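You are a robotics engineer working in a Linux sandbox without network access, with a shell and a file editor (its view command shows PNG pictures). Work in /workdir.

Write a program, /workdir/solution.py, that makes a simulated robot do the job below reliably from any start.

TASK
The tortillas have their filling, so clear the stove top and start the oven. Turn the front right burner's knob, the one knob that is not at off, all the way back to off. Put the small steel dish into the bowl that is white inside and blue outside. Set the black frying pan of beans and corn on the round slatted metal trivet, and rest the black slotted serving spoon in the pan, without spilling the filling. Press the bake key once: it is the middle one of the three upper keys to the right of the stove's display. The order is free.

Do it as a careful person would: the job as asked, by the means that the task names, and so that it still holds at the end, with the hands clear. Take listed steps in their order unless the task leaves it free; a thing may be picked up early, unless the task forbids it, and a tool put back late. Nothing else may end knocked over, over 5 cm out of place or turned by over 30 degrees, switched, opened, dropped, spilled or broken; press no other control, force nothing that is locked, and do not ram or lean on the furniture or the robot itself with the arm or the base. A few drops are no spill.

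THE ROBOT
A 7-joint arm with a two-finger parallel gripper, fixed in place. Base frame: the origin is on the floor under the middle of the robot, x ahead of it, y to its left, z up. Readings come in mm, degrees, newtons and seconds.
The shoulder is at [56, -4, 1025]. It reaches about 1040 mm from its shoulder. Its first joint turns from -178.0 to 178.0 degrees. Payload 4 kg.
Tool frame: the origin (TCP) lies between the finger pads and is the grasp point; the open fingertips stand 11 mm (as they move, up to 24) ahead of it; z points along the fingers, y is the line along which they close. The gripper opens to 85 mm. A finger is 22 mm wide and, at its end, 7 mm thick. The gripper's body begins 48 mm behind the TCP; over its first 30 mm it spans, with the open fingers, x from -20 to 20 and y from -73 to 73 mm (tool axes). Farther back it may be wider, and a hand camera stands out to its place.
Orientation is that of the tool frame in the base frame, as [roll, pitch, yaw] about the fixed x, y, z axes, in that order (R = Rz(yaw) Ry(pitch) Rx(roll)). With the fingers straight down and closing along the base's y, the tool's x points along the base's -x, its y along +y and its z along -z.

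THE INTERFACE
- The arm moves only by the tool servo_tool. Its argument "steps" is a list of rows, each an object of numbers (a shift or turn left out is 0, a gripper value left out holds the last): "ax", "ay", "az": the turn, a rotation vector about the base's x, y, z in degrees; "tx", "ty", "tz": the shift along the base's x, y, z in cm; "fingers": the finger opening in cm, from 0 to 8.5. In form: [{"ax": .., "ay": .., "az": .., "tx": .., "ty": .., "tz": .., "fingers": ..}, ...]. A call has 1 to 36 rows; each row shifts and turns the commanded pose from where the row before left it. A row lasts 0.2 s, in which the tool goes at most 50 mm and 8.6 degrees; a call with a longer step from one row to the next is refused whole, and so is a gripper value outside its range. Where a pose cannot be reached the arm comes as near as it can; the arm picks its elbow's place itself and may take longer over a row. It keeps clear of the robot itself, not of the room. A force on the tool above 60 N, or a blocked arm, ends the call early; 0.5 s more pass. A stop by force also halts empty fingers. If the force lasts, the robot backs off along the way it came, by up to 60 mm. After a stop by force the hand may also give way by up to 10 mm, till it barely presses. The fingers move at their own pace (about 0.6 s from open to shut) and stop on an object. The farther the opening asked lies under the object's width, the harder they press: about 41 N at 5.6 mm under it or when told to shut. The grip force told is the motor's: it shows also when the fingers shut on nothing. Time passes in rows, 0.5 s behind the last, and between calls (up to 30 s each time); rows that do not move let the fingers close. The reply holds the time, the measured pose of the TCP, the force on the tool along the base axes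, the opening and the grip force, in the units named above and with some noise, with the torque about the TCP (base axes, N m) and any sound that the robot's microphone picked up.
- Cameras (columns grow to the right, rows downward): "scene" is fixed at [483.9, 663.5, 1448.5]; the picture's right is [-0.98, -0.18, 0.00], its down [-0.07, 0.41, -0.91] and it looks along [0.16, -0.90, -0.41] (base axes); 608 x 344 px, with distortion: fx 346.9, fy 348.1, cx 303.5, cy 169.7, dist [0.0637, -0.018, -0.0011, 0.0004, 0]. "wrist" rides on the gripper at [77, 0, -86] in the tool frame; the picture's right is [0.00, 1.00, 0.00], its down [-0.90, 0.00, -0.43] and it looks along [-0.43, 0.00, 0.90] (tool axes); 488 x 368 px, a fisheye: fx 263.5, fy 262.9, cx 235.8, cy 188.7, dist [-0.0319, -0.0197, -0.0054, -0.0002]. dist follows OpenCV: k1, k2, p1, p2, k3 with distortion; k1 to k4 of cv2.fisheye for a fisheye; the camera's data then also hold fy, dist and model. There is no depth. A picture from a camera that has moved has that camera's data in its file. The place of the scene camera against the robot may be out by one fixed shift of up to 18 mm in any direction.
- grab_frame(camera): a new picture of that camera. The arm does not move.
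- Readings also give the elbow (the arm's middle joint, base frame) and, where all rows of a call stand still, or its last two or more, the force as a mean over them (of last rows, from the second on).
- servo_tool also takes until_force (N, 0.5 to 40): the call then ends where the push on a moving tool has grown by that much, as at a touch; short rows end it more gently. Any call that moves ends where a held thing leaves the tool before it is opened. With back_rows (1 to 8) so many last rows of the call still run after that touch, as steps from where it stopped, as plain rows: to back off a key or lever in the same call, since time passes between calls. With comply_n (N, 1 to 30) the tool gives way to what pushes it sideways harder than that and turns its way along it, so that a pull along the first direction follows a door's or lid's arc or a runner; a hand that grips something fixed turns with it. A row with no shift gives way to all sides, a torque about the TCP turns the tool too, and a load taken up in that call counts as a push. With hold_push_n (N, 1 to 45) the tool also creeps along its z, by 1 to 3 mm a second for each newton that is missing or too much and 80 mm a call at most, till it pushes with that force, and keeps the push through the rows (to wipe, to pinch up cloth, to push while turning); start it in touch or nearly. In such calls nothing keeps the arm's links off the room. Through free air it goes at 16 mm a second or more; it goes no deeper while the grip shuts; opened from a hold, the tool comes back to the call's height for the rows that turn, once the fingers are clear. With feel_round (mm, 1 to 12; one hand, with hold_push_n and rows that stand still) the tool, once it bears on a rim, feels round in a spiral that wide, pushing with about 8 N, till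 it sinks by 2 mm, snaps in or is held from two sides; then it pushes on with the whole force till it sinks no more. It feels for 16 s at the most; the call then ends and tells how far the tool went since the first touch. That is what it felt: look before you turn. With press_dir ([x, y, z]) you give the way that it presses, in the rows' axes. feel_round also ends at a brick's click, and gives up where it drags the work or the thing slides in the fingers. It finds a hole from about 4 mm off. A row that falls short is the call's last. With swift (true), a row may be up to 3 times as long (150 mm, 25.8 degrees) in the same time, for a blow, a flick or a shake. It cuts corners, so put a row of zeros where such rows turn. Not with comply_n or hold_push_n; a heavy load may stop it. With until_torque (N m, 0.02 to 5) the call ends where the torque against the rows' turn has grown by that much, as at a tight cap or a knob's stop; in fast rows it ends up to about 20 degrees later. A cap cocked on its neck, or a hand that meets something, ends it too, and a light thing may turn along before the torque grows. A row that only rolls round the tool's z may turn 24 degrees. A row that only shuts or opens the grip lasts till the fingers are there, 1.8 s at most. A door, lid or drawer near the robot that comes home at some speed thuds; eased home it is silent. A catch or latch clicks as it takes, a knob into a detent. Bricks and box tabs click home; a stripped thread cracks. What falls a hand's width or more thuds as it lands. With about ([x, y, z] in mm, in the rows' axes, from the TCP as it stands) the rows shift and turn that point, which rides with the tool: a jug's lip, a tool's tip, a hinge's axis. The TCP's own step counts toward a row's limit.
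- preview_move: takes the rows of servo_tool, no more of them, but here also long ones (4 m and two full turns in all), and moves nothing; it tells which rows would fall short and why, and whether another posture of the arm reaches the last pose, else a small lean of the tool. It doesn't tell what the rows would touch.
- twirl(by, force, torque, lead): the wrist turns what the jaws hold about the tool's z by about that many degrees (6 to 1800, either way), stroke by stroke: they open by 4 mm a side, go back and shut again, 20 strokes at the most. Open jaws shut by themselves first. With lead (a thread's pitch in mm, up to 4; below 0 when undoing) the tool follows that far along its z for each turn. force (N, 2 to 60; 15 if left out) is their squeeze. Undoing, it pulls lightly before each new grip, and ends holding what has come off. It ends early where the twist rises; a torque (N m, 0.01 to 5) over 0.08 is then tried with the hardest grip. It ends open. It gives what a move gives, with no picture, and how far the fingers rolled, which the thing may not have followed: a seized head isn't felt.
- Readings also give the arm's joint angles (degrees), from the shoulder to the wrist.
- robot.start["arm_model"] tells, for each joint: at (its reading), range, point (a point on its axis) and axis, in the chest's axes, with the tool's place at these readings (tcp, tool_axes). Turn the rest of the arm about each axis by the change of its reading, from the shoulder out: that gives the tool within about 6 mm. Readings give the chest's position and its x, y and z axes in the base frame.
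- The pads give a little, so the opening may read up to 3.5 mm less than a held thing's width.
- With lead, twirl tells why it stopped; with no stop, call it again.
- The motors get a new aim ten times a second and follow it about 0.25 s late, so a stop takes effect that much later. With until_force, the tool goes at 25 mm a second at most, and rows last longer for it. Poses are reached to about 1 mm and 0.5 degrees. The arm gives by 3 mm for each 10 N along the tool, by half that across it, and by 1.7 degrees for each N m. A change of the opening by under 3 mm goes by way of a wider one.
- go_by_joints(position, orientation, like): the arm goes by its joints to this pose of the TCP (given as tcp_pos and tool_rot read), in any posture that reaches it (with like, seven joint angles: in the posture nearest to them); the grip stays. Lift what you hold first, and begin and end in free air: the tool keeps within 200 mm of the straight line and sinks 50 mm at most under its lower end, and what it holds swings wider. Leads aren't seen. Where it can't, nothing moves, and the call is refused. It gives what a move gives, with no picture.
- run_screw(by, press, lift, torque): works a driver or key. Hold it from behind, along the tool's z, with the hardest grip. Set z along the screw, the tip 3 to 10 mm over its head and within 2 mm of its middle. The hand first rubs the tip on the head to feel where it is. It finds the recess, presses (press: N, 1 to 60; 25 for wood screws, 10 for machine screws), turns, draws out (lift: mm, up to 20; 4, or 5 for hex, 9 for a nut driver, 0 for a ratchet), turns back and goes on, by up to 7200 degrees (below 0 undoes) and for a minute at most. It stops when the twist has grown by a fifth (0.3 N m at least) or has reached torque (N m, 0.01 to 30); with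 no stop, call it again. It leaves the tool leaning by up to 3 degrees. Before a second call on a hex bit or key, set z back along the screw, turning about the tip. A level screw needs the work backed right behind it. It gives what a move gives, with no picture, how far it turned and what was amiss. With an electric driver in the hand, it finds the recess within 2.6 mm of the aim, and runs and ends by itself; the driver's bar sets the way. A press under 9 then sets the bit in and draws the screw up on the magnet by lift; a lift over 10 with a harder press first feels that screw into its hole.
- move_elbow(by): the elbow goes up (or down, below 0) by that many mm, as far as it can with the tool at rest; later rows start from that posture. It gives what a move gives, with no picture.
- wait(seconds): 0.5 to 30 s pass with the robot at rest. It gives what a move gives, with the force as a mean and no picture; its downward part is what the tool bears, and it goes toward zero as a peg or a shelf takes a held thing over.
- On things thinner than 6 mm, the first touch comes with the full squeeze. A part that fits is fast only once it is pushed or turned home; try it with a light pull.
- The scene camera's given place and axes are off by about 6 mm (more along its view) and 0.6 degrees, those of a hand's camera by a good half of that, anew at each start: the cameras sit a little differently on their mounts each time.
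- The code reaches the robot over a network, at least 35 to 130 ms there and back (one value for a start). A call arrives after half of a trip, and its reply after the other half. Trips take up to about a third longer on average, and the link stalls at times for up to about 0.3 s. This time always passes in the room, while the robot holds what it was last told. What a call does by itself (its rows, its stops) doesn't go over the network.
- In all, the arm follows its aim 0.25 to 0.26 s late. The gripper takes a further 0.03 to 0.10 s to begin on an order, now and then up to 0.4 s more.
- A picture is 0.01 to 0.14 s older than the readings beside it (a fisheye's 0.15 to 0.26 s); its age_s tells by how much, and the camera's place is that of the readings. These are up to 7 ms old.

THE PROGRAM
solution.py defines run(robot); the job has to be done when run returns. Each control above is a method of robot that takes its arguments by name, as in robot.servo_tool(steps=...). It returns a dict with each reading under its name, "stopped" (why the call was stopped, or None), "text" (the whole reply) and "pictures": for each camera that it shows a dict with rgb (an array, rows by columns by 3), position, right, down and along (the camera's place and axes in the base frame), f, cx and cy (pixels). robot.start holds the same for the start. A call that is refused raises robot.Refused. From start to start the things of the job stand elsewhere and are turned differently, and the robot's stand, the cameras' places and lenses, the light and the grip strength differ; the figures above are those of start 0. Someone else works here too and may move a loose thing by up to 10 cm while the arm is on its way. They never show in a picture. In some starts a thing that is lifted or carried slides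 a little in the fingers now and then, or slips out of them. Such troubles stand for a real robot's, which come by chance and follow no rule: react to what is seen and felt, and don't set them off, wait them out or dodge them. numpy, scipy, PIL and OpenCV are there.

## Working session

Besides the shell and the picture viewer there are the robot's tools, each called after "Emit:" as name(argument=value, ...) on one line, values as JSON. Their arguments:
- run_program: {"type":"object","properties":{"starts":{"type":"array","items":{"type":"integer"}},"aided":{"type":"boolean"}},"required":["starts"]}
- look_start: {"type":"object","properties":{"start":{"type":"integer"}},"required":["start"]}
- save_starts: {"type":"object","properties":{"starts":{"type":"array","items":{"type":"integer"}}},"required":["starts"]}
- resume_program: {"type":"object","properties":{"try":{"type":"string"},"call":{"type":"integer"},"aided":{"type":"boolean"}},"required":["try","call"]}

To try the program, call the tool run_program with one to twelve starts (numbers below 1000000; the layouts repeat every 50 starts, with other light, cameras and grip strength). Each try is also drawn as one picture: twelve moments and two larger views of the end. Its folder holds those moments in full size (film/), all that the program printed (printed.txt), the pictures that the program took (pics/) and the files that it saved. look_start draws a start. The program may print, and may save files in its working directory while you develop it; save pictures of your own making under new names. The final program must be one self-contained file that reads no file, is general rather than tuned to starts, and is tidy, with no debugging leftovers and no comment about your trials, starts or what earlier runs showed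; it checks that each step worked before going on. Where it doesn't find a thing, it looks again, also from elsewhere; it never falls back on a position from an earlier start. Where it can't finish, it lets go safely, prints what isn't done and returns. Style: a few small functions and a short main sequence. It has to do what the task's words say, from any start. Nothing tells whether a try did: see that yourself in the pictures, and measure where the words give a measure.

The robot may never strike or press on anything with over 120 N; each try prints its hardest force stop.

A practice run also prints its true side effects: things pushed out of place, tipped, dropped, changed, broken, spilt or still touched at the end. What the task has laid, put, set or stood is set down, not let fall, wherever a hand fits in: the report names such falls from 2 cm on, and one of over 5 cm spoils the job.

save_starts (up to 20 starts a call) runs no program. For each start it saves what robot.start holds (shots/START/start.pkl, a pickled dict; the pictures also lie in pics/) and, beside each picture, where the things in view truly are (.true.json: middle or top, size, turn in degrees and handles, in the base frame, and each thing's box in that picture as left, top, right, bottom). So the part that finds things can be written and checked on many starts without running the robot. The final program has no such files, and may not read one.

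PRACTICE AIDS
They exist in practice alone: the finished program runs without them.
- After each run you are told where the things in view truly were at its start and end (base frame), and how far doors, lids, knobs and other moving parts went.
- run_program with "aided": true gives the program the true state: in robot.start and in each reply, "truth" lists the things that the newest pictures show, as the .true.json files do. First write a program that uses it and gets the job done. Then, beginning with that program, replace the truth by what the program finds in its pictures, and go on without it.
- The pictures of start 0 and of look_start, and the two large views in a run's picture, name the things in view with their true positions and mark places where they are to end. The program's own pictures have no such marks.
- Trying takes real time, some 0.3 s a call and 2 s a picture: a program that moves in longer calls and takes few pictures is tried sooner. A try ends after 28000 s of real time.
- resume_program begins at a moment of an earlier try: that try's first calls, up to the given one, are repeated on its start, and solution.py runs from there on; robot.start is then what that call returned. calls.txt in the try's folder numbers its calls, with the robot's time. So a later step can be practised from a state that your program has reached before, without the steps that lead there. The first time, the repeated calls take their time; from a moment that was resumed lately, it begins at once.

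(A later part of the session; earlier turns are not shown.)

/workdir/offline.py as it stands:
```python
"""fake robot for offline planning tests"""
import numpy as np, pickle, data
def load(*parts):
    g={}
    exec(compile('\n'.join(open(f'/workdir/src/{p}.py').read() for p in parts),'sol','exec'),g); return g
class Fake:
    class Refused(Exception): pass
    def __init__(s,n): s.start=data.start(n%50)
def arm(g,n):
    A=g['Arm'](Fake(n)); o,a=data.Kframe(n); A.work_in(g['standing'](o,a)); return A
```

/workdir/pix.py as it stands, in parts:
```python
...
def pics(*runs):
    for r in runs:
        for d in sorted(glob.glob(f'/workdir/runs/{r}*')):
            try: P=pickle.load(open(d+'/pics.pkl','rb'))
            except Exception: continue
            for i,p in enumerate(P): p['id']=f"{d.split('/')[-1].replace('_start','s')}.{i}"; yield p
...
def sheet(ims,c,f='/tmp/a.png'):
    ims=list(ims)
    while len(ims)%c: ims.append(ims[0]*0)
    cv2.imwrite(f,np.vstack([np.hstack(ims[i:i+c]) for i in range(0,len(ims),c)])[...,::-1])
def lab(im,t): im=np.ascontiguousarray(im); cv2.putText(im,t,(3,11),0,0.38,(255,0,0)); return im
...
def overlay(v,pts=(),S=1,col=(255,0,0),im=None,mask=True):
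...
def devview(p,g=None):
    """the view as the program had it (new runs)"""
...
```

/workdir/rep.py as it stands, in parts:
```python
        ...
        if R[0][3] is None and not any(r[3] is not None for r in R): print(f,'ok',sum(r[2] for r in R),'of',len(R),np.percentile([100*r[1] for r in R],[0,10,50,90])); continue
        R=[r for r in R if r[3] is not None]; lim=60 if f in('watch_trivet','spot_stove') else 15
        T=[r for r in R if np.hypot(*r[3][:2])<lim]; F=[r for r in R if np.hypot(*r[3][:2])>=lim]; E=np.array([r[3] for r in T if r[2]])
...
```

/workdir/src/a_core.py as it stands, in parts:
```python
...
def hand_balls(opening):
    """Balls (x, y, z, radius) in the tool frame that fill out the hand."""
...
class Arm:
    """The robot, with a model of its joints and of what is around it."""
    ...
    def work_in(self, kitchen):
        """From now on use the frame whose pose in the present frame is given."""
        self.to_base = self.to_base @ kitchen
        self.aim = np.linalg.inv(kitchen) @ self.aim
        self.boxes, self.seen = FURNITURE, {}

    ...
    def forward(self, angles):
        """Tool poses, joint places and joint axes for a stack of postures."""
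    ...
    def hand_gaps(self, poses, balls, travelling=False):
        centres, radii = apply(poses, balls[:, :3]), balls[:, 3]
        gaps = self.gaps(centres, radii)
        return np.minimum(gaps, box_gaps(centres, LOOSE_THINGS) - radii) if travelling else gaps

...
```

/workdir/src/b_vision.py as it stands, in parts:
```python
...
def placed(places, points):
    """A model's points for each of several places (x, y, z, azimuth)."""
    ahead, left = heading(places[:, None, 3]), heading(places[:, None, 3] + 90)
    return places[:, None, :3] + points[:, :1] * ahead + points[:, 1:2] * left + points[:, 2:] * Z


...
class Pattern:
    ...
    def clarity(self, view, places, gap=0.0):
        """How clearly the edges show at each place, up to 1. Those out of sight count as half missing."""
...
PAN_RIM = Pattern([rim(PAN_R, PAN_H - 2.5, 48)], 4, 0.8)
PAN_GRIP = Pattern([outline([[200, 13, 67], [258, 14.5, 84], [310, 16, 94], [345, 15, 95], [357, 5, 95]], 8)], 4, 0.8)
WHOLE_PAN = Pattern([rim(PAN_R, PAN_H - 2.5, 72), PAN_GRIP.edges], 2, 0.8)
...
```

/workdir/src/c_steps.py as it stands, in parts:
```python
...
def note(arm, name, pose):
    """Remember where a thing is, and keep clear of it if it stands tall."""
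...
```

```bash
cd /workdir && sed -i "s/in('watch_trivet','spot_stove')/in('watch_trivet','spot_far_trivet','spot_stove')/" rep.py && python3 rep.py 054 -s | grep -v s3032 | cut -c1-220
```

```text
054s4026 TROUBLE a move was stopped: stopped in row 8: the held thing left the tool; the commanded pose is now the measured one call 142 move:421<pick:941<p
spot_stove ok 12 of 12 [47.  58.2 66.  69.8]
measure_stove ok 24 of 24 [47.  58.  67.5 76. ]
spot_pan ok 145 of 145 [38.  56.4 79.  84. ]
spot_bowl ok 60 of 60 [38.  50.9 66.  77.1]
shows_dish 24 of 36
spot_dish ok 34 of 40 [44.  49.  74.5 92.1]
spot_spoon ok 38 of 38 [71.  72.7 83.5 88. ]
spot_shifted ok 38 of 38 [44.  48.  82.5 85.3]
shows_spoon 24 of 24
spot_trivet ok 38 of 38 [62.  75.1 84.  89. ]
watch_trivet ok 43 of 138 [22.  30.  42.5 74.3]
spot_key ok 12 of 12 [83.  84.2 89.  94.7]
```

Emit:
run_program(starts=[3032,134,4002,4004,4007,4009,4011,4014,4017,4018,4022,4024])

```text
start 3032: the program ran to its end; ended at 521 s after 259 calls; force stops 0; side effects: none; picture: runs/055_start3032/film.png
truly, at the start (base frame, mm): front right burner knob middle [266.0, 259.0, 838.0], turned to 90.0 degrees (shut 0.0, open 180.0); small steel dish middle [378.0, 745.0, 924.0], turned 130.0 degrees; leftover bowl top [921.0, -211.0, 923.0], turned -80.0 degrees; frying pan middle [425.0, 355.0, 999.0], turned -45.0 degrees; trivet middle [491.0, 28.0, 924.0], turned 167.0 degrees; black slotted spoon middle [739.0, 152.0, 930.0], turned -45.0 degrees
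truly, at the end (base frame, mm): front right burner knob middle [266.0, 259.0, 838.0], turned to -0.0 degrees (shut 0.0, open 180.0); small steel dish middle [925.0, -214.0, 935.0], turned 87.0 degrees; leftover bowl top [921.0, -211.0, 923.0], turned -80.0 degrees; frying pan middle [548.0, -36.0, 986.0], turned -49.0 degrees; black slotted spoon middle [401.0, 54.0, 980.0], turned -10.0 degrees
truly, parts that move: front right burner knob turns from 0 (shut) to 180 (open) degrees: 90 at the start, -0 to 90 on the way, -0 at the end; bake key slides from 0 (shut) to 2 (open) mm: -0 at the start, -0 to 1.5 on the way, -0 at the end; back right burner knob turns from 0 (shut) to 180 (open) degrees: 0 at the start, 0 to 0 on the way, 0 at the end; top drawer slides from 0 (shut) to 475 (open) mm: 0 at the start, 0 to 0 on the way, 0 at the end; browning dial turns from 0 (shut) to 240 (open) degrees: 100 at the start, 100 to 100 on the way, 100 at the end; toaster lever slides from 0 (shut) to 58 (open) mm: -0 at the start, -0 to -0 on the way, -0 at the end; blender power key slides from 0 (shut) to 2 (open) mm: -0 at the start, -0 to -0 on the way, -0 at the end; blender pulse key slides from 0 (shut) to 2 (open) mm: -0 at the start, -0 to -0 on the way, -0 at the end
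All done.

start 134: the program ran to its end; ended at 473 s after 236 calls; force stops 0; side effects: none; picture: runs/055_start134/film.png
truly, at the start (base frame, mm): front right burner knob middle [321.0, -155.0, 838.0], turned to 90.0 degrees (shut 0.0, open 180.0); small steel dish middle [765.0, 96.0, 924.0], turned -70.0 degrees; frying pan middle [501.0, -200.0, 999.0], turned -90.0 degrees; trivet middle [382.0, -640.0, 924.0], turned -108.0 degrees; black slotted spoon middle [580.0, -565.0, 930.0], turned -90.0 degrees; back right burner knob middle [321.0, -76.0, 838.0], turned to 0.0 degrees (shut 0.0, open 180.0); right grate middle [614.0, -97.0, 927.0], turned -90.0 degrees; front tortilla middle [489.0, 298.0, 951.0]; back left burner knob middle [321.0, 276.0, 838.0], turned to 0.0 degrees (shut 0.0, open 180.0); baking sheet middle [582.0, 306.0, 959.0], turned -90.0 degrees; left grate middle [614.0, 297.0, 927.0], turned -90.0 degrees; back right burner cap middle [732.0, -97.0, 930.0], turned -90.0 degrees; front left burner knob middle [321.0, 355.0, 838.0], turned to 0.0 degrees (shut 0.0, open 180.0); back tortilla middle [684.0, 292.0, 952.0]
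truly, at the end (base frame, mm): front right burner knob middle [321.0, -155.0, 838.0], turned to -0.0 degrees (shut 0.0, open 180.0); small steel dish middle [486.0, -865.0, 935.0], turned -180.0 degrees; leftover bowl top [482.0, -867.0, 923.0], turned 104.0 degrees; frying pan middle [328.0, -710.0, 986.0], turned -129.0 degrees; black slotted spoon middle [390.0, -551.0, 980.0], turned -90.0 degrees; open bag of shredded cheese middle [686.0, -512.0, 1010.0], turned -92.0 degrees; cereal bowl middle [482.0, -867.0, 949.0], turned 104.0 degrees
truly, parts that move: front right burner knob turns from 0 (shut) to 180 (open) degrees: 90 at the start, -0 to 90 on the way, -0 at the end; back right burner knob turns from 0 (shut) to 180 (open) degrees: 0 at the start, 0 to 0 on the way, 0 at the end; back left burner knob turns from 0 (shut) to 180 (open) degrees: 0 at the start, 0 to 0 on the way, 0 at the end; front left burner knob turns from 0 (shut) to 180 (open) degrees: 0 at the start, 0 to 0 on the way, 0 at the end; bake key slides from 0 (shut) to 2 (open) mm: -0 at the start, -0 to 1.5 on the way, -0 at the end; top drawer slides from 0 (shut) to 475 (open) mm: 0 at the start, 0 to 0 on the way, 0 at the end; browning dial turns from 0 (shut) to 240 (open) degrees: 100 at the start, 100 to 100 on the way, 100 at the end; toaster lever slides from 0 (shut) to 58 (open) mm: -0 at the start, -0 to -0 on the way, -0 at the end
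All done.

start 4002: the program ran to its end; ended at 563 s after 268 calls; force stops 0; side effects: none; picture: runs/055_start4002/film.png
truly, at the start (base frame, mm): front right burner knob middle [371.0, 95.0, 838.0], turned to 90.0 degrees (shut 0.0, open 180.0); small steel dish middle [839.0, 344.0, 924.0], turned -30.0 degrees; leftover bowl top [373.0, -718.0, 923.0], turned 131.0 degrees; frying pan middle [551.0, 50.0, 999.0], turned -90.0 degrees; trivet middle [406.0, -190.0, 924.0], turned -180.0 degrees; black slotted spoon middle [630.0, -315.0, 930.0], turned -90.0 degrees; bake key middle [960.0, 285.0, 1144.0], slid to -0.0 (shut 0.0, open 2.0)
truly, at the end (base frame, mm): front right burner knob middle [371.0, 95.0, 838.0], turned to 0.4 degrees (shut 0.0, open 180.0); small steel dish middle [375.0, -718.0, 935.0], turned -141.0 degrees; leftover bowl top [373.0, -718.0, 923.0], turned 131.0 degrees; frying pan middle [417.0, -280.0, 986.0], turned -85.0 degrees; black slotted spoon middle [349.0, -122.0, 980.0], turned -45.0 degrees; bake key middle [960.0, 285.0, 1144.0], slid to -0.0 (shut 0.0, open 2.0); open bag of shredded cheese middle [736.0, -262.0, 1010.0], turned -92.0 degrees
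truly, parts that move: front right burner knob turns from 0 (shut) to 180 (open) degrees: 90 at the start, -0 to 90 on the way, 0.4 at the end; bake key slides from 0 (shut) to 2 (open) mm: -0 at the start, -0 to 1.5 on the way, -0 at the end; back right burner knob turns from 0 (shut) to 180 (open) degrees: 0 at the start, 0 to 0 on the way, 0 at the end; top drawer slides from 0 (shut) to 475 (open) mm: 0 at the start, 0 to 0 on the way, 0 at the end; browning dial turns from 0 (shut) to 240 (open) degrees: 100 at the start, 100 to 100 on the way, 100 at the end; narrow cupboard drawer slides from 0 (shut) to 475 (open) mm: 0 at the start, 0 to 0 on the way, 0 at the end; blender power key slides from 0 (shut) to 2 (open) mm: -0 at the start, -0 to -0 on the way, -0 at the end; blender pulse key slides from 0 (shut) to 2 (open) mm: -0 at the start, -0 to -0 on the way, -0 at the end
All done.

start 4004: the program ran to its end; ended at 446 s after 229 calls; force stops 0; side effects: none; picture: runs/055_start4004/film.png
truly, at the start (base frame, mm): front right burner knob middle [337.0, 188.0, 838.0], turned to 90.0 degrees (shut 0.0, open 180.0); small steel dish middle [448.0, 660.0, 924.0], turned 138.0 degrees; leftover bowl top [984.0, -243.0, 923.0], turned -87.0 degrees; frying pan middle [496.0, 284.0, 999.0], turned -45.0 degrees; trivet middle [593.0, -78.0, 924.0], turned 26.0 degrees; black slotted spoon middle [810.0, 81.0, 930.0], turned -45.0 degrees; bake key middle [619.0, 739.0, 1144.0], slid to -0.0 (shut 0.0, open 2.0); back right burner knob middle [281.0, 244.0, 838.0], turned to 0.0 degrees (shut 0.0, open 180.0)
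truly, at the end (base frame, mm): front right burner knob middle [337.0, 188.0, 838.0], turned to 0.1 degrees (shut 0.0, open 180.0); small steel dish middle [989.0, -242.0, 935.0], turned 38.0 degrees; leftover bowl top [984.0, -243.0, 923.0], turned -87.0 degrees; frying pan middle [636.0, -154.0, 986.0], turned -60.0 degrees; black slotted spoon middle [512.0, -42.0, 980.0], turned -20.0 degrees
truly, parts that move: front right burner knob turns from 0 (shut) to 180 (open) degrees: 90 at the start, -0 to 90 on the way, 0.1 at the end; bake key slides from 0 (shut) to 2 (open) mm: -0 at the start, -0 to 1.5 on the way, -0 at the end; back right burner knob turns from 0 (shut) to 180 (open) degrees: 0 at the start, 0 to 0 on the way, 0 at the end; top drawer slides from 0 (shut) to 475 (open) mm: 0 at the start, 0 to 0 on the way, 0 at the end; browning dial turns from 0 (shut) to 240 (open) degrees: 100 at the start, 100 to 100 on the way, 100 at the end; toaster lever slides from 0 (shut) to 58 (open) mm: -0 at the start, -0 to -0 on the way, -0 at the end; blender power key slides from 0 (shut) to 2 (open) mm: -0 at the start, -0 to -0 on the way, -0 at the end; blender pulse key slides from 0 (shut) to 2 (open) mm: -0 at the start, -0 to -0 on the way, -0 at the end
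All done.

start 4007: the program ran to its end; ended at 484 s after 233 calls; force stops 0; side effects: none; picture: runs/055_start4007/film.png
truly, at the start (base frame, mm): front right burner knob middle [336.0, 188.0, 838.0], turned to 90.0 degrees (shut 0.0, open 180.0); small steel dish middle [503.0, 716.0, 924.0], turned -70.0 degrees; frying pan middle [495.0, 284.0, 999.0], turned -45.0 degrees; trivet middle [578.0, -11.0, 924.0], turned -175.0 degrees; black slotted spoon middle [810.0, 82.0, 930.0], turned -45.0 degrees; bake key middle [618.0, 740.0, 1144.0], slid to -0.0 (shut 0.0, open 2.0)
truly, at the end (base frame, mm): front right burner knob middle [336.0, 188.0, 838.0], turned to 0.0 degrees (shut 0.0, open 180.0); small steel dish middle [947.0, -393.0, 935.0], turned -177.0 degrees; frying pan middle [616.0, -90.0, 986.0], turned -64.0 degrees; black slotted spoon middle [497.0, 32.0, 980.0], turned -25.0 degrees; bake key middle [618.0, 740.0, 1144.0], slid to -0.0 (shut 0.0, open 2.0); open bag of shredded cheese middle [847.0, 194.0, 1010.0], turned -47.0 degrees
truly, parts that move: front right burner knob turns from 0 (shut) to 180 (open) degrees: 90 at the start, 0 to 90 on the way, 0 at the end; bake key slides from 0 (shut) to 2 (open) mm: -0 at the start, -0 to 1.5 on the way, -0 at the end; back right burner knob turns from 0 (shut) to 180 (open) degrees: 0 at the start, 0 to 0 on the way, 0 at the end; top drawer slides from 0 (shut) to 475 (open) mm: 0 at the start, 0 to 0 on the way, 0 at the end; browning dial turns from 0 (shut) to 240 (open) degrees: 100 at the start, 100 to 100 on the way, 100 at the end; toaster lever slides from 0 (shut) to 58 (open) mm: -0 at the start, -0 to -0 on the way, -0 at the end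; blender power key slides from 0 (shut) to 2 (open) mm: -0 at the start, -0 to -0 on the way, -0 at the end; blender pulse key slides from 0 (shut) to 2 (open) mm: -0 at the start, -0 to -0 on the way, -0 at the end
All done.

start 4009: the program ran to its end; ended at 533 s after 261 calls; force stops 0; side effects: none; picture: runs/055_start4009/film.png
truly, at the start (base frame, mm): front right burner knob middle [371.0, -105.0, 838.0], turned to 90.0 degrees (shut 0.0, open 180.0); small steel dish middle [858.0, 152.0, 924.0], turned 132.0 degrees; leftover bowl top [458.0, -691.0, 923.0], turned 79.0 degrees; frying pan middle [551.0, -150.0, 999.0], turned -90.0 degrees; trivet middle [434.0, -484.0, 924.0], turned -177.0 degrees; black slotted spoon middle [630.0, -515.0, 930.0], turned -90.0 degrees
truly, at the end (base frame, mm): front right burner knob middle [371.0, -105.0, 838.0], turned to -0.0 degrees (shut 0.0, open 180.0); small steel dish middle [462.0, -695.0, 935.0], turned 9.0 degrees; leftover bowl top [458.0, -691.0, 923.0], turned 79.0 degrees; frying pan middle [399.0, -543.0, 986.0], turned -114.0 degrees; black slotted spoon middle [415.0, -375.0, 980.0], turned -74.0 degrees; cereal bowl middle [458.0, -691.0, 949.0], turned 79.0 degrees; open bag of shredded cheese middle [736.0, -462.0, 1010.0], turned -92.0 degrees
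truly, parts that move: front right burner knob turns from 0 (shut) to 180 (open) degrees: 90 at the start, 0 to 90 on the way, -0 at the end; back right burner knob turns from 0 (shut) to 180 (open) degrees: 0 at the start, 0 to 0 on the way, 0 at the end; bake key slides from 0 (shut) to 2 (open) mm: -0 at the start, -0 to 1.5 on the way, -0 at the end; top drawer slides from 0 (shut) to 475 (open) mm: 0 at the start, 0 to 0 on the way, 0 at the end; browning dial turns from 0 (shut) to 240 (open) degrees: 100 at the start, 100 to 100 on the way, 100 at the end; toaster lever slides from 0 (shut) to 58 (open) mm: -0 at the start, -0 to -0 on the way, -0 at the end; blender power key slides from 0 (shut) to 2 (open) mm: -0 at the start, -0 to -0 on the way, -0 at the end; blender pulse key slides from 0 (shut) to 2 (open) mm: -0 at the start, -0 to -0 on the way, -0 at the end
pan_onto_trivet: the pan seems to have been moved
All done.

start 4011: the program ran to its end; ended at 465 s after 239 calls; force stops 0; side effects: none; picture: runs/055_start4011/film.png
truly, at the start (base frame, mm): front right burner knob middle [371.0, -155.0, 838.0], turned to 90.0 degrees (shut 0.0, open 180.0); small steel dish middle [847.0, 104.0, 924.0], turned -152.0 degrees; leftover bowl top [405.0, -701.0, 923.0], turned -80.0 degrees; frying pan middle [551.0, -200.0, 999.0], turned -90.0 degrees; trivet middle [431.0, -425.0, 924.0], turned -168.0 degrees; black slotted spoon middle [630.0, -565.0, 930.0], turned -90.0 degrees; bake key middle [960.0, 35.0, 1144.0], slid to -0.0 (shut 0.0, open 2.0)
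truly, at the end (base frame, mm): front right burner knob middle [371.0, -155.0, 838.0], turned to 0.0 degrees (shut 0.0, open 180.0); small steel dish middle [407.0, -698.0, 935.0], turned 86.0 degrees; leftover bowl top [405.0, -701.0, 923.0], turned -80.0 degrees; frying pan middle [395.0, -506.0, 986.0], turned -114.0 degrees; black slotted spoon middle [412.0, -338.0, 980.0], turned -74.0 degrees; bake key middle [960.0, 35.0, 1144.0], slid to -0.0 (shut 0.0, open 2.0); open bag of shredded cheese middle [736.0, -512.0, 1010.0], turned -92.0 degrees; cereal bowl middle [405.0, -701.0, 949.0], turned -80.0 degrees; front right burner cap middle [545.0, -97.0, 930.0], turned -90.0 degrees
truly, parts that move: front right burner knob turns from 0 (shut) to 180 (open) degrees: 90 at the start, -0 to 90 on the way, 0 at the end; bake key slides from 0 (shut) to 2 (open) mm: -0 at the start, -0 to 1.5 on the way, -0 at the end; left wall cupboard door turns from 0 (shut) to 108 (open) degrees: 0 at the start, 0 to 0 on the way, 0 at the end; back right burner knob turns from 0 (shut) to 180 (open) degrees: 0 at the start, 0 to 0 on the way, 0 at the end; top drawer slides from 0 (shut) to 475 (open) mm: 0 at the start, 0 to 0 on the way, 0 at the end; browning dial turns from 0 (shut) to 240 (open) degrees: 100 at the start, 100 to 100 on the way, 100 at the end; toaster lever slides from 0 (shut) to 58 (open) mm: -0 at the start, -0 to -0 on the way, -0 at the end; blender power key slides from 0 (shut) to 2 (open) mm: -0 at the start, -0 to -0 on the way, -0 at the end
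All done.

start 4014: the program ran to its end; ended at 476 s after 232 calls; force stops 0; side effects: none; picture: runs/055_start4014/film.png
truly, at the start (base frame, mm): front right burner knob middle [321.0, -155.0, 838.0], turned to 90.0 degrees (shut 0.0, open 180.0); small steel dish middle [754.0, 99.0, 924.0], turned 22.0 degrees; leftover bowl top [502.0, -849.0, 923.0], turned 75.0 degrees; frying pan middle [501.0, -200.0, 999.0], turned -90.0 degrees; trivet middle [316.0, -463.0, 924.0], turned 93.0 degrees; black slotted spoon middle [580.0, -565.0, 930.0], turned -90.0 degrees; bake key middle [910.0, 35.0, 1144.0], slid to -0.0 (shut 0.0, open 2.0); front tortilla middle [489.0, 298.0, 951.0]; baking sheet middle [582.0, 306.0, 959.0], turned -90.0 degrees
truly, at the end (base frame, mm): front right burner knob middle [321.0, -155.0, 838.0], turned to -0.0 degrees (shut 0.0, open 180.0); small steel dish middle [506.0, -852.0, 935.0], turned -95.0 degrees; leftover bowl top [502.0, -849.0, 923.0], turned 75.0 degrees; frying pan middle [288.0, -546.0, 986.0], turned -109.0 degrees; black slotted spoon middle [291.0, -376.0, 980.0], turned -71.0 degrees; bake key middle [910.0, 35.0, 1144.0], slid to -0.0 (shut 0.0, open 2.0)
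truly, parts that move: front right burner knob turns from 0 (shut) to 180 (open) degrees: 90 at the start, -0 to 90 on the way, -0 at the end; bake key slides from 0 (shut) to 2 (open) mm: -0 at the start, -0 to 1.5 on the way, -0 at the end; back right burner knob turns from 0 (shut) to 180 (open) degrees: 0 at the start, 0 to 0 on the way, 0 at the end; top drawer slides from 0 (shut) to 475 (open) mm: 0 at the start, 0 to 0 on the way, 0 at the end; browning dial turns from 0 (shut) to 240 (open) degrees: 100 at the start, 100 to 100 on the way, 100 at the end; toaster lever slides from 0 (shut) to 58 (open) mm: -0 at the start, -0 to -0 on the way, -0 at the end; blender power key slides from 0 (shut) to 2 (open) mm: -0 at the start, -0 to -0 on the way, -0 at the end; blender pulse key slides from 0 (shut) to 2 (open) mm: -0 at the start, -0 to -0 on the way, -0 at the end
All done.

start 4017: the program ran to its end; ended at 518 s after 252 calls; force stops 0; side effects: none; picture: runs/055_start4017/film.png
truly, at the start (base frame, mm): front right burner knob middle [321.0, -155.0, 838.0], turned to 90.0 degrees (shut 0.0, open 180.0); small steel dish middle [765.0, 102.0, 924.0], turned -98.0 degrees; leftover bowl top [329.0, -851.0, 923.0], turned 3.0 degrees; frying pan middle [501.0, -200.0, 999.0], turned -90.0 degrees; trivet middle [322.0, -532.0, 924.0], turned 140.0 degrees; black slotted spoon middle [532.0, -678.0, 930.0], turned -87.0 degrees; right grate middle [614.0, -97.0, 927.0], turned -90.0 degrees; back right burner knob middle [321.0, -76.0, 838.0], turned to 0.0 degrees (shut 0.0, open 180.0)
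truly, at the end (base frame, mm): front right burner knob middle [321.0, -155.0, 838.0], turned to -0.0 degrees (shut 0.0, open 180.0); small steel dish middle [334.0, -852.0, 935.0], turned 144.0 degrees; leftover bowl top [329.0, -851.0, 923.0], turned 3.0 degrees; frying pan middle [285.0, -613.0, 986.0], turned -115.0 degrees; black slotted spoon middle [304.0, -443.0, 980.0], turned -75.0 degrees
truly, parts that move: front right burner knob turns from 0 (shut) to 180 (open) degrees: 90 at the start, -0 to 90 on the way, -0 at the end; back right burner knob turns from 0 (shut) to 180 (open) degrees: 0 at the start, 0 to 0 on the way, 0 at the end; bake key slides from 0 (shut) to 2 (open) mm: -0 at the start, -0 to 1.5 on the way, -0 at the end; top drawer slides from 0 (shut) to 475 (open) mm: 0 at the start, 0 to 0 on the way, 0 at the end; browning dial turns from 0 (shut) to 240 (open) degrees: 100 at the start, 100 to 100 on the way, 100 at the end; toaster lever slides from 0 (shut) to 58 (open) mm: -0 at the start, -0 to -0 on the way, -0 at the end; blender power key slides from 0 (shut) to 2 (open) mm: -0 at the start, -0 to -0 on the way, -0 at the end; blender pulse key slides from 0 (shut) to 2 (open) mm: -0 at the start, -0 to -0 on the way, -0 at the end
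All done.

start 4018: the program ran to its end; ended at 489 s after 243 calls; force stops 0; side effects: none; picture: runs/055_start4018/film.png
truly, at the start (base frame, mm): front right burner knob middle [271.0, -205.0, 838.0], turned to 90.0 degrees (shut 0.0, open 180.0); small steel dish middle [702.0, 50.0, 924.0], turned 70.0 degrees; leftover bowl top [366.0, -843.0, 923.0], turned 124.0 degrees; frying pan middle [451.0, -250.0, 999.0], turned -90.0 degrees; trivet middle [292.0, -505.0, 924.0], turned -146.0 degrees; black slotted spoon middle [530.0, -615.0, 930.0], turned -90.0 degrees; right grate middle [564.0, -147.0, 927.0], turned -90.0 degrees
truly, at the end (base frame, mm): front right burner knob middle [271.0, -205.0, 838.0], turned to 0.0 degrees (shut 0.0, open 180.0); small steel dish middle [370.0, -847.0, 935.0], turned -51.0 degrees; leftover bowl top [366.0, -843.0, 923.0], turned 124.0 degrees; frying pan middle [254.0, -587.0, 986.0], turned -114.0 degrees; black slotted spoon middle [270.0, -421.0, 980.0], turned -75.0 degrees
truly, parts that move: front right burner knob turns from 0 (shut) to 180 (open) degrees: 90 at the start, -0 to 90 on the way, 0 at the end; back right burner knob turns from 0 (shut) to 180 (open) degrees: 0 at the start, 0 to 0 on the way, 0 at the end; bake key slides from 0 (shut) to 2 (open) mm: -0 at the start, -0 to 1.5 on the way, -0 at the end; top drawer slides from 0 (shut) to 475 (open) mm: 0 at the start, 0 to 0 on the way, 0 at the end; browning dial turns from 0 (shut) to 240 (open) degrees: 100 at the start, 100 to 100 on the way, 100 at the end; toaster lever slides from 0 (shut) to 58 (open) mm: -0 at the start, -0 to -0 on the way, -0 at the end; blender power key slides from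 0 (shut) to 2 (open) mm: -0 at the start, -0 to -0 on the way, -0 at the end; blender pulse key slides from 0 (shut) to 2 (open) mm: -0 at the start, -0 to -0 on the way, -0 at the end
All done.

start 4022: the program ran to its end; ended at 523 s after 259 calls; force stops 0; side effects: none; picture: runs/055_start4022/film.png
truly, at the start (base frame, mm): front right burner knob middle [371.0, 95.0, 838.0], turned to 90.0 degrees (shut 0.0, open 180.0); small steel dish middle [829.0, 364.0, 924.0], turned -88.0 degrees; leftover bowl top [540.0, -654.0, 923.0], turned 63.0 degrees; frying pan middle [551.0, 50.0, 999.0], turned -90.0 degrees; trivet middle [452.0, -284.0, 924.0], turned 157.0 degrees; black slotted spoon middle [630.0, -315.0, 930.0], turned -90.0 degrees; bake key middle [960.0, 285.0, 1144.0], slid to -0.0 (shut 0.0, open 2.0); back right burner knob middle [371.0, 174.0, 838.0], turned to 0.0 degrees (shut 0.0, open 180.0)
truly, at the end (base frame, mm): front right burner knob middle [371.0, 95.0, 838.0], turned to 0.1 degrees (shut 0.0, open 180.0); small steel dish middle [543.0, -650.0, 935.0], turned 151.0 degrees; leftover bowl top [540.0, -654.0, 923.0], turned 63.0 degrees; frying pan middle [417.0, -367.0, 986.0], turned -115.0 degrees; black slotted spoon middle [436.0, -199.0, 980.0], turned -75.0 degrees; bake key middle [960.0, 285.0, 1144.0], slid to -0.0 (shut 0.0, open 2.0); open bag of shredded cheese middle [736.0, -262.0, 1010.0], turned -92.0 degrees
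truly, parts that move: front right burner knob turns from 0 (shut) to 180 (open) degrees: 90 at the start, 0 to 90 on the way, 0.1 at the end; bake key slides from 0 (shut) to 2 (open) mm: -0 at the start, -0 to 1.5 on the way, -0 at the end; back right burner knob turns from 0 (shut) to 180 (open) degrees: 0 at the start, 0 to 0 on the way, 0 at the end; top drawer slides from 0 (shut) to 475 (open) mm: 0 at the start, 0 to 0 on the way, 0 at the end; browning dial turns from 0 (shut) to 240 (open) degrees: 100 at the start, 100 to 100 on the way, 100 at the end; toaster lever slides from 0 (shut) to 58 (open) mm: -0 at the start, -0 to -0 on the way, -0 at the end; narrow cupboard drawer slides from 0 (shut) to 475 (open) mm: 0 at the start, 0 to 0 on the way, 0 at the end; blender power key slides from 0 (shut) to 2 (open) mm: -0 at the start, -0 to -0 on the way, -0 at the end
All done.

start 4024: the program ran to its end; ended at 464 s after 236 calls; force stops 0; side effects: none; picture: runs/055_start4024/film.png
truly, at the start (base frame, mm): front right burner knob middle [337.0, 188.0, 838.0], turned to 90.0 degrees (shut 0.0, open 180.0); small steel dish middle [455.0, 663.0, 924.0], turned -95.0 degrees; frying pan middle [496.0, 284.0, 999.0], turned -45.0 degrees; trivet middle [642.0, -66.0, 924.0], turned -57.0 degrees; black slotted spoon middle [810.0, 81.0, 930.0], turned -45.0 degrees; bake key middle [619.0, 739.0, 1144.0], slid to -0.0 (shut 0.0, open 2.0); back right burner knob middle [281.0, 244.0, 838.0], turned to 0.0 degrees (shut 0.0, open 180.0)
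truly, at the end (base frame, mm): small steel dish middle [908.0, -354.0, 935.0], turned 159.0 degrees; leftover bowl top [904.0, -355.0, 923.0], turned -20.0 degrees; frying pan middle [681.0, -143.0, 986.0], turned -65.0 degrees; black slotted spoon middle [566.0, -19.0, 980.0], turned -25.0 degrees; bake key middle [619.0, 739.0, 1144.0], slid to -0.0 (shut 0.0, open 2.0); open bag of shredded cheese middle [847.0, 194.0, 1010.0], turned -47.0 degrees
truly, parts that move: front right burner knob turns from 0 (shut) to 180 (open) degrees: 90 at the start, -0 to 90 on the way, 0 at the end; bake key slides from 0 (shut) to 2 (open) mm: -0 at the start, -0 to 1.5 on the way, -0 at the end; back right burner knob turns from 0 (shut) to 180 (open) degrees: 0 at the start, 0 to 0 on the way, 0 at the end; top drawer slides from 0 (shut) to 475 (open) mm: 0 at the start, 0 to 0 on the way, 0 at the end; browning dial turns from 0 (shut) to 240 (open) degrees: 100 at the start, 100 to 100 on the way, 100 at the end; toaster lever slides from 0 (shut) to 58 (open) mm: -0 at the start, -0 to -0 on the way, -0 at the end; blender power key slides from 0 (shut) to 2 (open) mm: -0 at the start, -0 to -0 on the way, -0 at the end; blender pulse key slides from 0 (shut) to 2 (open) mm: -0 at the start, -0 to -0 on the way, -0 at the end
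All done.
```

```bash
cd /workdir; python3 rep.py 055 -s | cut -c1-220; grep -n "spot_pan\|spot_shifted\|TROUBLE" runs/055_start4009/log.txt | cut -c1-170; grep -h "spot_dish.* NO\|spot_dish pic [0-9]* 0.5" runs/05[45]*/log.txt -H | cut -c1-140
```

```text
055s4009 TROUBLE the pan seems to have been moved call 176 check_same_place:842<check_pan_unmoved:857<reach_round_handle:1253<carry_pan:1286<pan_onto_trivet
spot_stove ok 12 of 12 [58.  61.3 68.  75.9]
measure_stove ok 24 of 24 [58.  65.3 71.  79.7]
spot_pan ok 138 of 141 [25. 47. 78. 83.]
spot_bowl ok 60 of 61 [16. 45. 65. 77.]
shows_dish 24 of 36
spot_dish ok 34 of 39 [31.  48.8 83.  96. ]
spot_spoon ok 36 of 36 [70. 74. 84. 88.]
spot_shifted ok 28 of 28 [40.  47.1 74.5 85. ]
shows_spoon 24 of 24
spot_trivet ok 28 of 28 [68.  75.4 83.  88. ]
spot_far_trivet ok 35 of 97 [12.  19.6 37.  74.4]
spot_key ok 12 of 12 [76.  80.1 88.  92.9]
23:#S spot_pan pic 2 0.79 ok 180.0 56.4 946.0 -95.4 
26:#S spot_pan pic 3 0.79 ok 180.7 58.3 946.0 -95.3 
51:#S spot_pan pic 9 0.77 ok 181.1 52.5 946.0 -95.1 
54:#S spot_pan pic 10 0.75 ok 182.5 54.7 946.0 -95.5 
107:#S spot_pan pic 17 0.75 ok 182.1 53.7 946.0 -95.4 
158:#S spot_pan pic 25 0.74 ok 182.0 53.7 946.0 -95.4 
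179:#S spot_shifted pic 29 0.53 ok 181.2 54.9 946.0 -95.4 
188:#S spot_pan pic 30 0.73 ok 182.2 53.7 946.0 -95.5 
196:#S spot_pan pic 32 0.73 ok 181.8 54.0 946.0 -95.3 
213:#S spot_shifted pic 36 0.82 ok 189.3 67.5 946.0 -95.3 
214:## TROUBLE the pan seems to have been moved call 176 check_same_place:842<check_pan_unmoved:857<reach_round_handle:1253<carry_pan:1286<pan_onto_trivet:1319
223:#S spot_pan pic 37 0.78 ok 182.4 65.3 946.0 -94.7 
237:#S spot_shifted pic 40 0.85 ok 185.4 72.1 946.0 -94.7 
281:#S spot_pan pic 48 0.66 ok 70.5 -347.7 933.0 -119.2 
307:#S spot_pan pic 52 0.65 ok 71.1 -347.4 933.0 -119.4 
317:#S spot_pan pic 54 0.65 ok 70.9 -347.8 933.0 -119.3 
runs/054_start3019/log.txt:#S spot_dish pic 20 0.49 NO 512.0 260.4 912.0 0.0 
runs/054_start3019/log.txt:#S spot_dish pic 21 0.57 ok 512.2 260.8 912.0 0.0 
runs/054_start3023/log.txt:#S spot_dish pic 20 0.46 NO 496.1 253.7 912.0 0.0 
runs/054_start3023/log.txt:#S spot_dish pic 21 0.53 ok 494.3 254.9 912.0 0.0 
runs/054_start3030/log.txt:#S spot_dish pic 20 0.55 ok 379.8 254.9 912.0 0.0 
runs/054_start3032/log.txt:#S spot_dish pic 20 0.50 NO 422.9 265.9 912.0 0.0 
runs/054_start3032/log.txt:#S spot_dish pic 21 0.44 NO 423.6 265.3 912.0 0.0 
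runs/054_start3039/log.txt:#S spot_dish pic 20 0.49 NO 425.0 262.8 912.0 0.0 
runs/054_start3039/log.txt:#S spot_dish pic 21 0.46 NO 425.4 262.3 912.0 0.0 
runs/054_start4012/log.txt:#S spot_dish pic 20 0.51 ok 405.8 266.4 912.0 0.0 
runs/054_start4021/log.txt:#S spot_dish pic 20 0.54 ok 466.2 256.0 912.0 0.0 
runs/054_start4026/log.txt:#S spot_dish pic 20 0.51 ok 409.8 259.2 912.0 0.0 
runs/055_start3032/log.txt:#S spot_dish pic 18 0.55 ok 422.1 266.9 912.0 0.0 
runs/055_start3032/log.txt:#S spot_dish pic 20 0.49 NO 422.0 265.8 912.0 0.0 
runs/055_start3032/log.txt:#S spot_dish pic 21 0.40 NO 421.2 264.4 912.0 0.0 
runs/055_start4004/log.txt:#S spot_dish pic 20 0.58 ok 410.2 258.7 912.0 0.0 
runs/055_start4007/log.txt:#S spot_dish pic 20 0.57 ok 486.8 254.2 912.0 0.0 
runs/055_start4009/log.txt:#S spot_dish pic 20 0.48 NO 487.2 260.1 912.0 0.0 
runs/055_start4009/log.txt:#S spot_dish pic 21 0.55 ok 487.9 260.2 912.0 0.0 
runs/055_start4022/log.txt:#S spot_dish pic 18 0.56 ok 458.8 270.0 912.0 0.0 
runs/055_start4022/log.txt:#S spot_dish pic 19 0.58 ok 460.2 269.2 912.0 0.0 
runs/055_start4022/log.txt:#S spot_dish pic 20 0.35 NO 458.4 269.4 912.0 0.0 
runs/055_start4022/log.txt:#S spot_dish pic 21 0.31 NO 458.9 268.9 912.0 0.0 
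```

```bash
cd /workdir && sed -n 194,240p runs/055_start4009/log.txt | cut -c1-200; grep -H "spot_pan.* NO\|spot_bowl.* NO\|spot_pan pic [0-9]* 0.[34]" runs/05[45]*/log.txt | cut -c1-140
```

```text
162 go_by t345 [ 134.8   57.7 1250.4] e F [ 0.8  0.7 -0.2] M [0.0, 0.0, 0.0] w 29.6 0.1 q [-6  8  1 63 -1 92  1]   go_by_joints:386<travel:379<begin:396<face:793<find:813<pan_is_on_trivet:1304<pan_ont
163 PIC 32 wrist  view:452<picture:445<sighting:798<find:814<pan_is_on_trivet:1304<pan_onto_trivet:1310
#S spot_pan pic 32 0.73 ok 181.8 54.0 946.0 -95.3 
164 go_by t350 [ 103.2 -176.5 1241.1] e F [ 0.4 -0.7  0.5] M [-0.0, 0.01, -0.01] w 29.6 0.1 q [-34  15   2  55  -1  92   1]   go_by_joints:386<travel:379<begin:396<face:793<find:813<pan_onto_trivet:13
165 go_by t351 [   1.5 -332.1 1229.9] e F [ 0.4 -0.2 -0.7] M [-0.01, 0.05, 0.04] w 29.6 0.0 q [-54  20   2  50  -1  92   1]   go_by_joints:386<travel:379<begin:396<face:793<find:813<pan_onto_trivet:13
166 PIC 33 wrist  view:452<picture:445<sighting:798<find:814<pan_onto_trivet:1312
#S spot_trivet pic 33 0.84 ok 66.0 -378.1 915.0 0.0 
167 go_by t355 [  36.9 -340.6 1140. ] e F [ 0.5 -0.5  0.5] M [-0.02, 0.03, 0.01] w 29.6 0.0 q [-52  22   1  64  -1  76   1]   go_by_joints:386<travel:379<begin:396<face:793<find:813<pan_onto_trivet:13
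168 PIC 34 wrist  view:452<picture:445<sighting:798<find:814<pan_onto_trivet:1312
#S spot_trivet pic 34 0.83 ok 66.2 -377.7 915.0 0.0 
169 PIC 35 scene  view:452<watch_trivet:1274<carry_pan:1284<pan_onto_trivet:1319
#S spot_far_trivet pic 35 0.70 ok 61.9 -358.9 915.0 0.0 
170 servo t364 [  36.4 -341.  1139.7] e F [0.1 0.  0. ] M [0.01, 0.02, 0.02] w 85.0 0.1 q [-52  22   1  65  -1  76   1]   servo:401<grip:433<reach_round_handle:1247<carry_pan:1286<pan_onto_trivet:1319
171 go_by t368 [ 118.5 -439.6 1204.8] e F [-0.8 -0.1 -0.8] M [0.05, 0.04, 0.0] w 85.0 0.0 q [-62  22 -10  67  -6  45  24]   go_by_joints:386<travel:379<reach_round_handle:1248<carry_pan:1286<pan_onto_
172 go_by t370 [ 138.3 -494.9 1167.7] e F [ 0.3  0.2 -0.5] M [-0.0, 0.02, -0.01] w 85.0 0.1 q [-80  30 -33  80   0  14  49]   go_by_joints:386<travel:379<reach_round_handle:1248<carry_pan:1286<pan_ont
173 go_by t372 [ 142.5 -446.5 1123.9] e F [-0.6 -0.1 -1.6] M [-0.0, 0.02, 0.0] w 85.0 0.1 q [-100   41  -59  100   16  -15   71]   go_by_joints:386<travel:379<reach_round_handle:1248<carry_pan:1286<pa
174 go_by t374 [ 120.8 -198.8 1122.6] e F [ 0.  -1.4 -0.7] M [-0.03, -0.08, 0.1] w 85.0 0.0 q [-116   57  -81  130   42  -29   86]   go_by_joints:386<travel:379<reach_round_handle:1248<carry_pan:1286<
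175 servo t379 [ 121.5 -197.9 1031.9] e F [-0.1 -0.8  0. ] M [-0.01, -0.0, 0.01] w 85.0 0.2 q [-109   68  -67  133   47  -39   96]   servo:401<move:416<reach_round_handle:1250<carry_pan:1286<pan_onto_
176 PIC 36 wrist  view:452<picture:445<check_pan_unmoved:857<reach_round_handle:1253<carry_pan:1286<pan_onto_trivet:1319
#S spot_shifted pic 36 0.82 ok 189.3 67.5 946.0 -95.3 
## TROUBLE the pan seems to have been moved call 176 check_same_place:842<check_pan_unmoved:857<reach_round_handle:1253<carry_pan:1286<pan_onto_trivet:1319
177 servo t380 [ 121.3 -199.  1124.1] e F [ 0.2 -0.7 -0.5] M [0.02, -0.02, -0.03] w 85.0 0.1 q [-116   57  -81  130   42  -29   85]   servo:401<move:416<withdraw:976
178 go_by t384 [ 267.8 -128.5 1130.8] e F [-0.3 -0.2 -0.2] M [0.01, 0.0, 0.01] w 85.0 0.0 q [-86  41 -65 116  42 -30  82]   go_by_joints:386<travel:379<begin:396<face:793<find:813<pan_is_on_trivet:130
179 go_by t386 [ 371.8  -47.9 1161.8] e F [-0.4 -0.7 -0.4] M [-0.01, 0.02, -0.02] w 85.0 0.0 q [-55  28 -46 100  35 -12  70]   go_by_joints:386<travel:379<begin:396<face:793<find:813<pan_is_on_trivet:
180 go_by t389 [ 382.6   29.4 1271.9] e F [-0.1  1.1  0.7] M [-0.02, -0.05, 0.0] w 85.0 0.1 q [-26  16 -26  83  22  17  52]   go_by_joints:386<travel:379<begin:396<face:793<find:813<pan_is_on_trivet:1
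181 go_by t391 [ 306.4   68.6 1328.7] e F [-0.3  0.2  0.2] M [-0.03, 0.02, 0.03] w 85.0 0.1 q [-10   8 -11  70  12  47  32]   go_by_joints:386<travel:379<begin:396<face:793<find:813<pan_is_on_trivet:1
182 go_by t393 [ 193.5   80.5 1306.8] e F [-0.1 -0.8  0.4] M [0.01, 0.0, 0.02] w 85.0 0.0 q [-3  5 -2 63  4 78 10]   go_by_joints:386<travel:379<begin:396<face:793<find:813<pan_is_on_trivet:1304<pan_o
183 go_by t395 [ 134.8   58.6 1250.6] e F [-1.2 -0.1 -0.3] M [-0.0, 0.03, 0.01] w 85.0 0.1 q [-6  8  1 63 -1 92  2]   go_by_joints:386<travel:379<begin:396<face:793<find:813<pan_is_on_trivet:1304<pan_
184 PIC 37 wrist  view:452<picture:445<sighting:798<find:814<pan_is_on_trivet:1304<pan_onto_trivet:1310
#S spot_pan pic 37 0.78 ok 182.4 65.3 946.0 -94.7 
185 go_by t399 [ 120.4 -194.2 1184.6] e F [-0.2 -1.1  1.2] M [-0.02, -0.02, 0.0] w 85.0 0.0 q [-34  17   2  64  -1  82   2]   go_by_joints:386<travel:379<begin:396<face:793<find:813<pan_onto_trivet:13
186 go_by t401 [  36.7 -340.5 1139.2] e F [ 1.5 -0.7 -1. ] M [-0.03, 0.03, 0.0] w 85.0 0.1 q [-52  22   2  64  -1  76   2]   go_by_joints:386<travel:379<begin:396<face:793<find:813<pan_onto_trivet:131
187 PIC 38 wrist  view:452<picture:445<sighting:798<find:814<pan_onto_trivet:1312
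#S spot_trivet pic 38 0.88 ok 65.8 -377.9 915.0 0.0 
188 PIC 39 scene  view:452<watch_trivet:1274<carry_pan:1284<pan_onto_trivet:1319
#S spot_far_trivet pic 39 0.70 ok 61.8 -358.9 915.0 0.0 
189 servo t409 [  36.8 -340.5 1139.5] e F [-0.9  0.3  0.3] M [0.04, 0.0, -0.03] w 85.0 0.1 q [-52  22   2  64  -1  76   2]   servo:401<grip:433<reach_round_handle:1247<carry_pan:1286<pan_onto_trivet:1
190 go_by t412 [ 118.5 -438.8 1205.6] e F [-0.7  0.5 -0.6] M [-0.0, 0.02, -0.01] w 85.0 0.1 q [-63  23 -11  67  -6  46  25]   go_by_joints:386<travel:379<reach_round_handle:1248<carry_pan:1286<pan_ont
191 go_by t414 [ 139.4 -492.6 1170.4] e F [ 0.1 -0.5  0.5] M [0.0, -0.05, 0.01] w 85.0 0.1 q [-80  29 -34  80   1  13  49]   go_by_joints:386<travel:379<reach_round_handle:1248<carry_pan:1286<pan_onto
192 go_by t416 [ 146.2 -441.  1127.2] e F [-0.5  0.7  0.6] M [-0.01, 0.03, 0.01] w 85.0 0.1 q [-99  40 -58 101  16 -16  71]   go_by_joints:386<travel:379<reach_round_handle:1248<carry_pan:1286<pan_ont
193 go_by t418 [ 124.6 -187.6 1122.8] e F [ 0.6 -0.2 -0.2] M [0.02, 0.02, 0.02] w 85.0 0.1 q [-115   56  -81  131   42  -30   85]   go_by_joints:386<travel:379<reach_round_handle:1248<carry_pan:1286<p
194 servo t423 [ 125.5 -185.6 1034.6] e F [ 0.3 -0.5  0.3] M [-0.01, 0.01, 0.04] w 85.0 0.1 q [-108   66  -67  134   46  -40   96]   servo:401<move:416<reach_round_handle:1250<carry_pan:1286<pan_onto_
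195 PIC 40 wrist  view:452<picture:445<check_pan_unmoved:857<reach_round_handle:1253<carry_pan:1286<pan_onto_trivet:1319
#S spot_shifted pic 40 0.85 ok 185.4 72.1 946.0 -94.7 
196 servo t425 [ 170.4 -190.7 1034.2] e F [ 0.4 -0.5  0.5] M [0.0, 0.0, 0.02] w 85.0 0.1 q [-100   66  -66  129   42  -42   97]   servo:401<move:416<reach_round_handle:1254<carry_pan:1286<pan_onto_tri
197 servo t428 [ 169.1 -191.7 1033.4] e F [-0.4  0.4  0.3] M [-0.01, -0.02, 0.0] w 85.0 0.1 q [-103   72  -72  129   35  -37   83]   servo:401<move:416<carry_pan:1289<pan_onto_trivet:1319
198 servo t430 [ 169.5 -191.5 1039.5] e F [ -0.    0.4 -14.6] M [-2.8, 0.11, -0.03] w 85.5 1.0 q [-103   72  -73  129   34  -36   82]   servo:401<move:416<carry_pan:1290<pan_onto_trivet:1319
runs/054_start3034/log.txt:#S spot_pan pic 43 0.39 ok 68.6 -477.5 933.0 -135.0 
runs/054_start3034/log.txt:#S spot_pan pic 47 0.38 ok 68.9 -477.2 933.0 -135.0 
runs/054_start3034/log.txt:#S spot_pan pic 49 0.38 ok 68.8 -477.3 933.0 -135.0 
runs/054_start4001/log.txt:#S spot_pan pic 43 0.40 ok 26.8 -434.7 933.0 -119.5 
runs/054_start4001/log.txt:#S spot_pan pic 47 0.40 ok 25.8 -435.0 933.0 -119.6 
runs/054_start4001/log.txt:#S spot_pan pic 49 0.41 ok 26.6 -435.1 933.0 -119.6 
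runs/055_start134/log.txt:#S spot_pan pic 43 0.47 ok 68.2 -477.1 933.0 -134.9 
runs/055_start134/log.txt:#S spot_pan pic 47 0.47 ok 69.3 -476.9 933.0 -134.9 
runs/055_start134/log.txt:#S spot_pan pic 49 0.47 ok 69.3 -477.4 933.0 -134.9 
runs/055_start4002/log.txt:#S spot_bowl pic 14 0.16 NO 8.2 -816.5 915.0 87.2 
runs/055_start4014/log.txt:#S spot_pan pic 43 0.43 ok 1.6 -297.2 933.0 -115.1 
runs/055_start4014/log.txt:#S spot_pan pic 47 0.43 ok 2.0 -294.6 933.0 -115.1 
runs/055_start4014/log.txt:#S spot_pan pic 49 0.42 ok 1.5 -297.0 933.0 -114.9 
runs/055_start4017/log.txt:#S spot_pan pic 43 0.35 ok 7.3 -365.7 933.0 -120.5 
runs/055_start4017/log.txt:#S spot_pan pic 47 0.36 ok 5.8 -365.5 933.0 -120.5 
runs/055_start4017/log.txt:#S spot_pan pic 49 0.35 NO 6.2 -366.7 933.0 -120.6 
runs/055_start4017/log.txt:#S spot_pan pic 50 0.25 NO 6.8 -366.5 933.0 101.8 
runs/055_start4017/log.txt:#S spot_pan pic 51 0.35 ok 7.5 -366.0 933.0 -120.6 
runs/055_start4017/log.txt:#S spot_pan pic 52 0.35 NO 6.7 -366.3 933.0 -120.6 
runs/055_start4017/log.txt:#S spot_pan pic 53 0.46 ok 7.2 -367.0 933.0 -120.5 
runs/055_start4017/log.txt:#S spot_pan pic 54 0.36 ok 6.6 -367.0 933.0 -120.6 
runs/055_start4018/log.txt:#S spot_pan pic 43 0.43 ok 22.8 -291.4 933.0 -119.6 
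runs/055_start4018/log.txt:#S spot_pan pic 47 0.45 ok 23.5 -291.4 933.0 -119.6 
runs/055_start4018/log.txt:#S spot_pan pic 49 0.45 ok 22.8 -292.3 933.0 -119.7 
```

```bash
cd /workdir && cat > t.py <<'E'
from pix import *
import offline
g=offline.load('a_core','b_vision','c_steps'); globals().update({k:v for k,v in g.items() if not k.startswith('__')})
ims=[]
for r,i,pl in (('055_start4017',43,(7.3,-365.7,933,-120.5)),('055_start4017',50,(7.3,-365.7,933,-120.5)),('054_start3034',43,(68.6,-477.5,933,-135)),('055_start4014',43,(1.6,-297.2,933,-115.1))):
    p=pickle.load(open(f'runs/{r}/pics.pkl','rb'))[i]; v=devview(p); pl=np.array([pl])
    print(r,i,PAN_GRIP.clarity(v,pl),WHOLE_PAN.clarity(v,pl),PAN_RIM.clarity(v,pl))
    ims.append(lab(overlay(v,placed(pl,WHOLE_PAN.edges[:,0])[0],1),f'{r}.{i}'))
sheet(ims,2,'v.png')
# joint-space leg in 4009
P=pickle.load(open('runs/055_start4009/pics.pkl','rb'))
A=Arm(offline.Fake(4009)); A.work_in(P[35]['to_base']); note(A,'pan',P[35]['seen']['pan'])
Q=np.array([[-52,22,1,65,-1,76,1],[-62,22,-10,67,-6,45,24],[-80,30,-33,80,0,14,49],[-100,41,-59,100,16,-15,71],[-116,57,-81,130,42,-29,86],[-109,68,-67,133,47,-39,96]],float)
for a,b in zip(Q,Q[1:]):
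    q=np.linspace(a,b,21); T=A.forward(q)[0]; gp=A.hand_gaps(T,hand_balls(85))
    k=gp.min(1).argmin(); print(T[-1,:3,3],'min gap',gp.min(),'at',k,T[k,:3,3],hand_balls(85)[gp[k].argmin()])
E
python3 t.py
```

```text
055_start4017 43 [0.3] [0.7] [0.9]
055_start4017 50 [0.] [0.3] [0.7]
054_start3034 43 [0.4] [0.7] [0.9]
055_start4014 43 [0.4] [0.7] [0.9]
[ 122.5 -435.5 1212.2] min gap 60.0 at 0 [  38.1 -337.1 1135.3] [ 7.  46.5  7.2  4. ]
[ 141.2 -493.8 1162. ] min gap 60.0 at 0 [ 122.5 -435.5 1212.2] [ 7.  46.5  7.2  4. ]
[ 139.  -451.5 1130.2] min gap 60.0 at 0 [ 141.2 -493.8 1162. ] [ 7.  46.5  7.2  4. ]
[ 119.  -203.3 1121.2] min gap -2.7737863626735164 at 11 [ 141.3 -324.4 1091.8] [  6.  -47.5  -5.8   6. ]
[ 122.6 -197.5 1029.7] min gap 12.243162205110348 at 13 [ 121.2 -203.6 1063. ] [  7.  -46.5   7.2   4. ]
```

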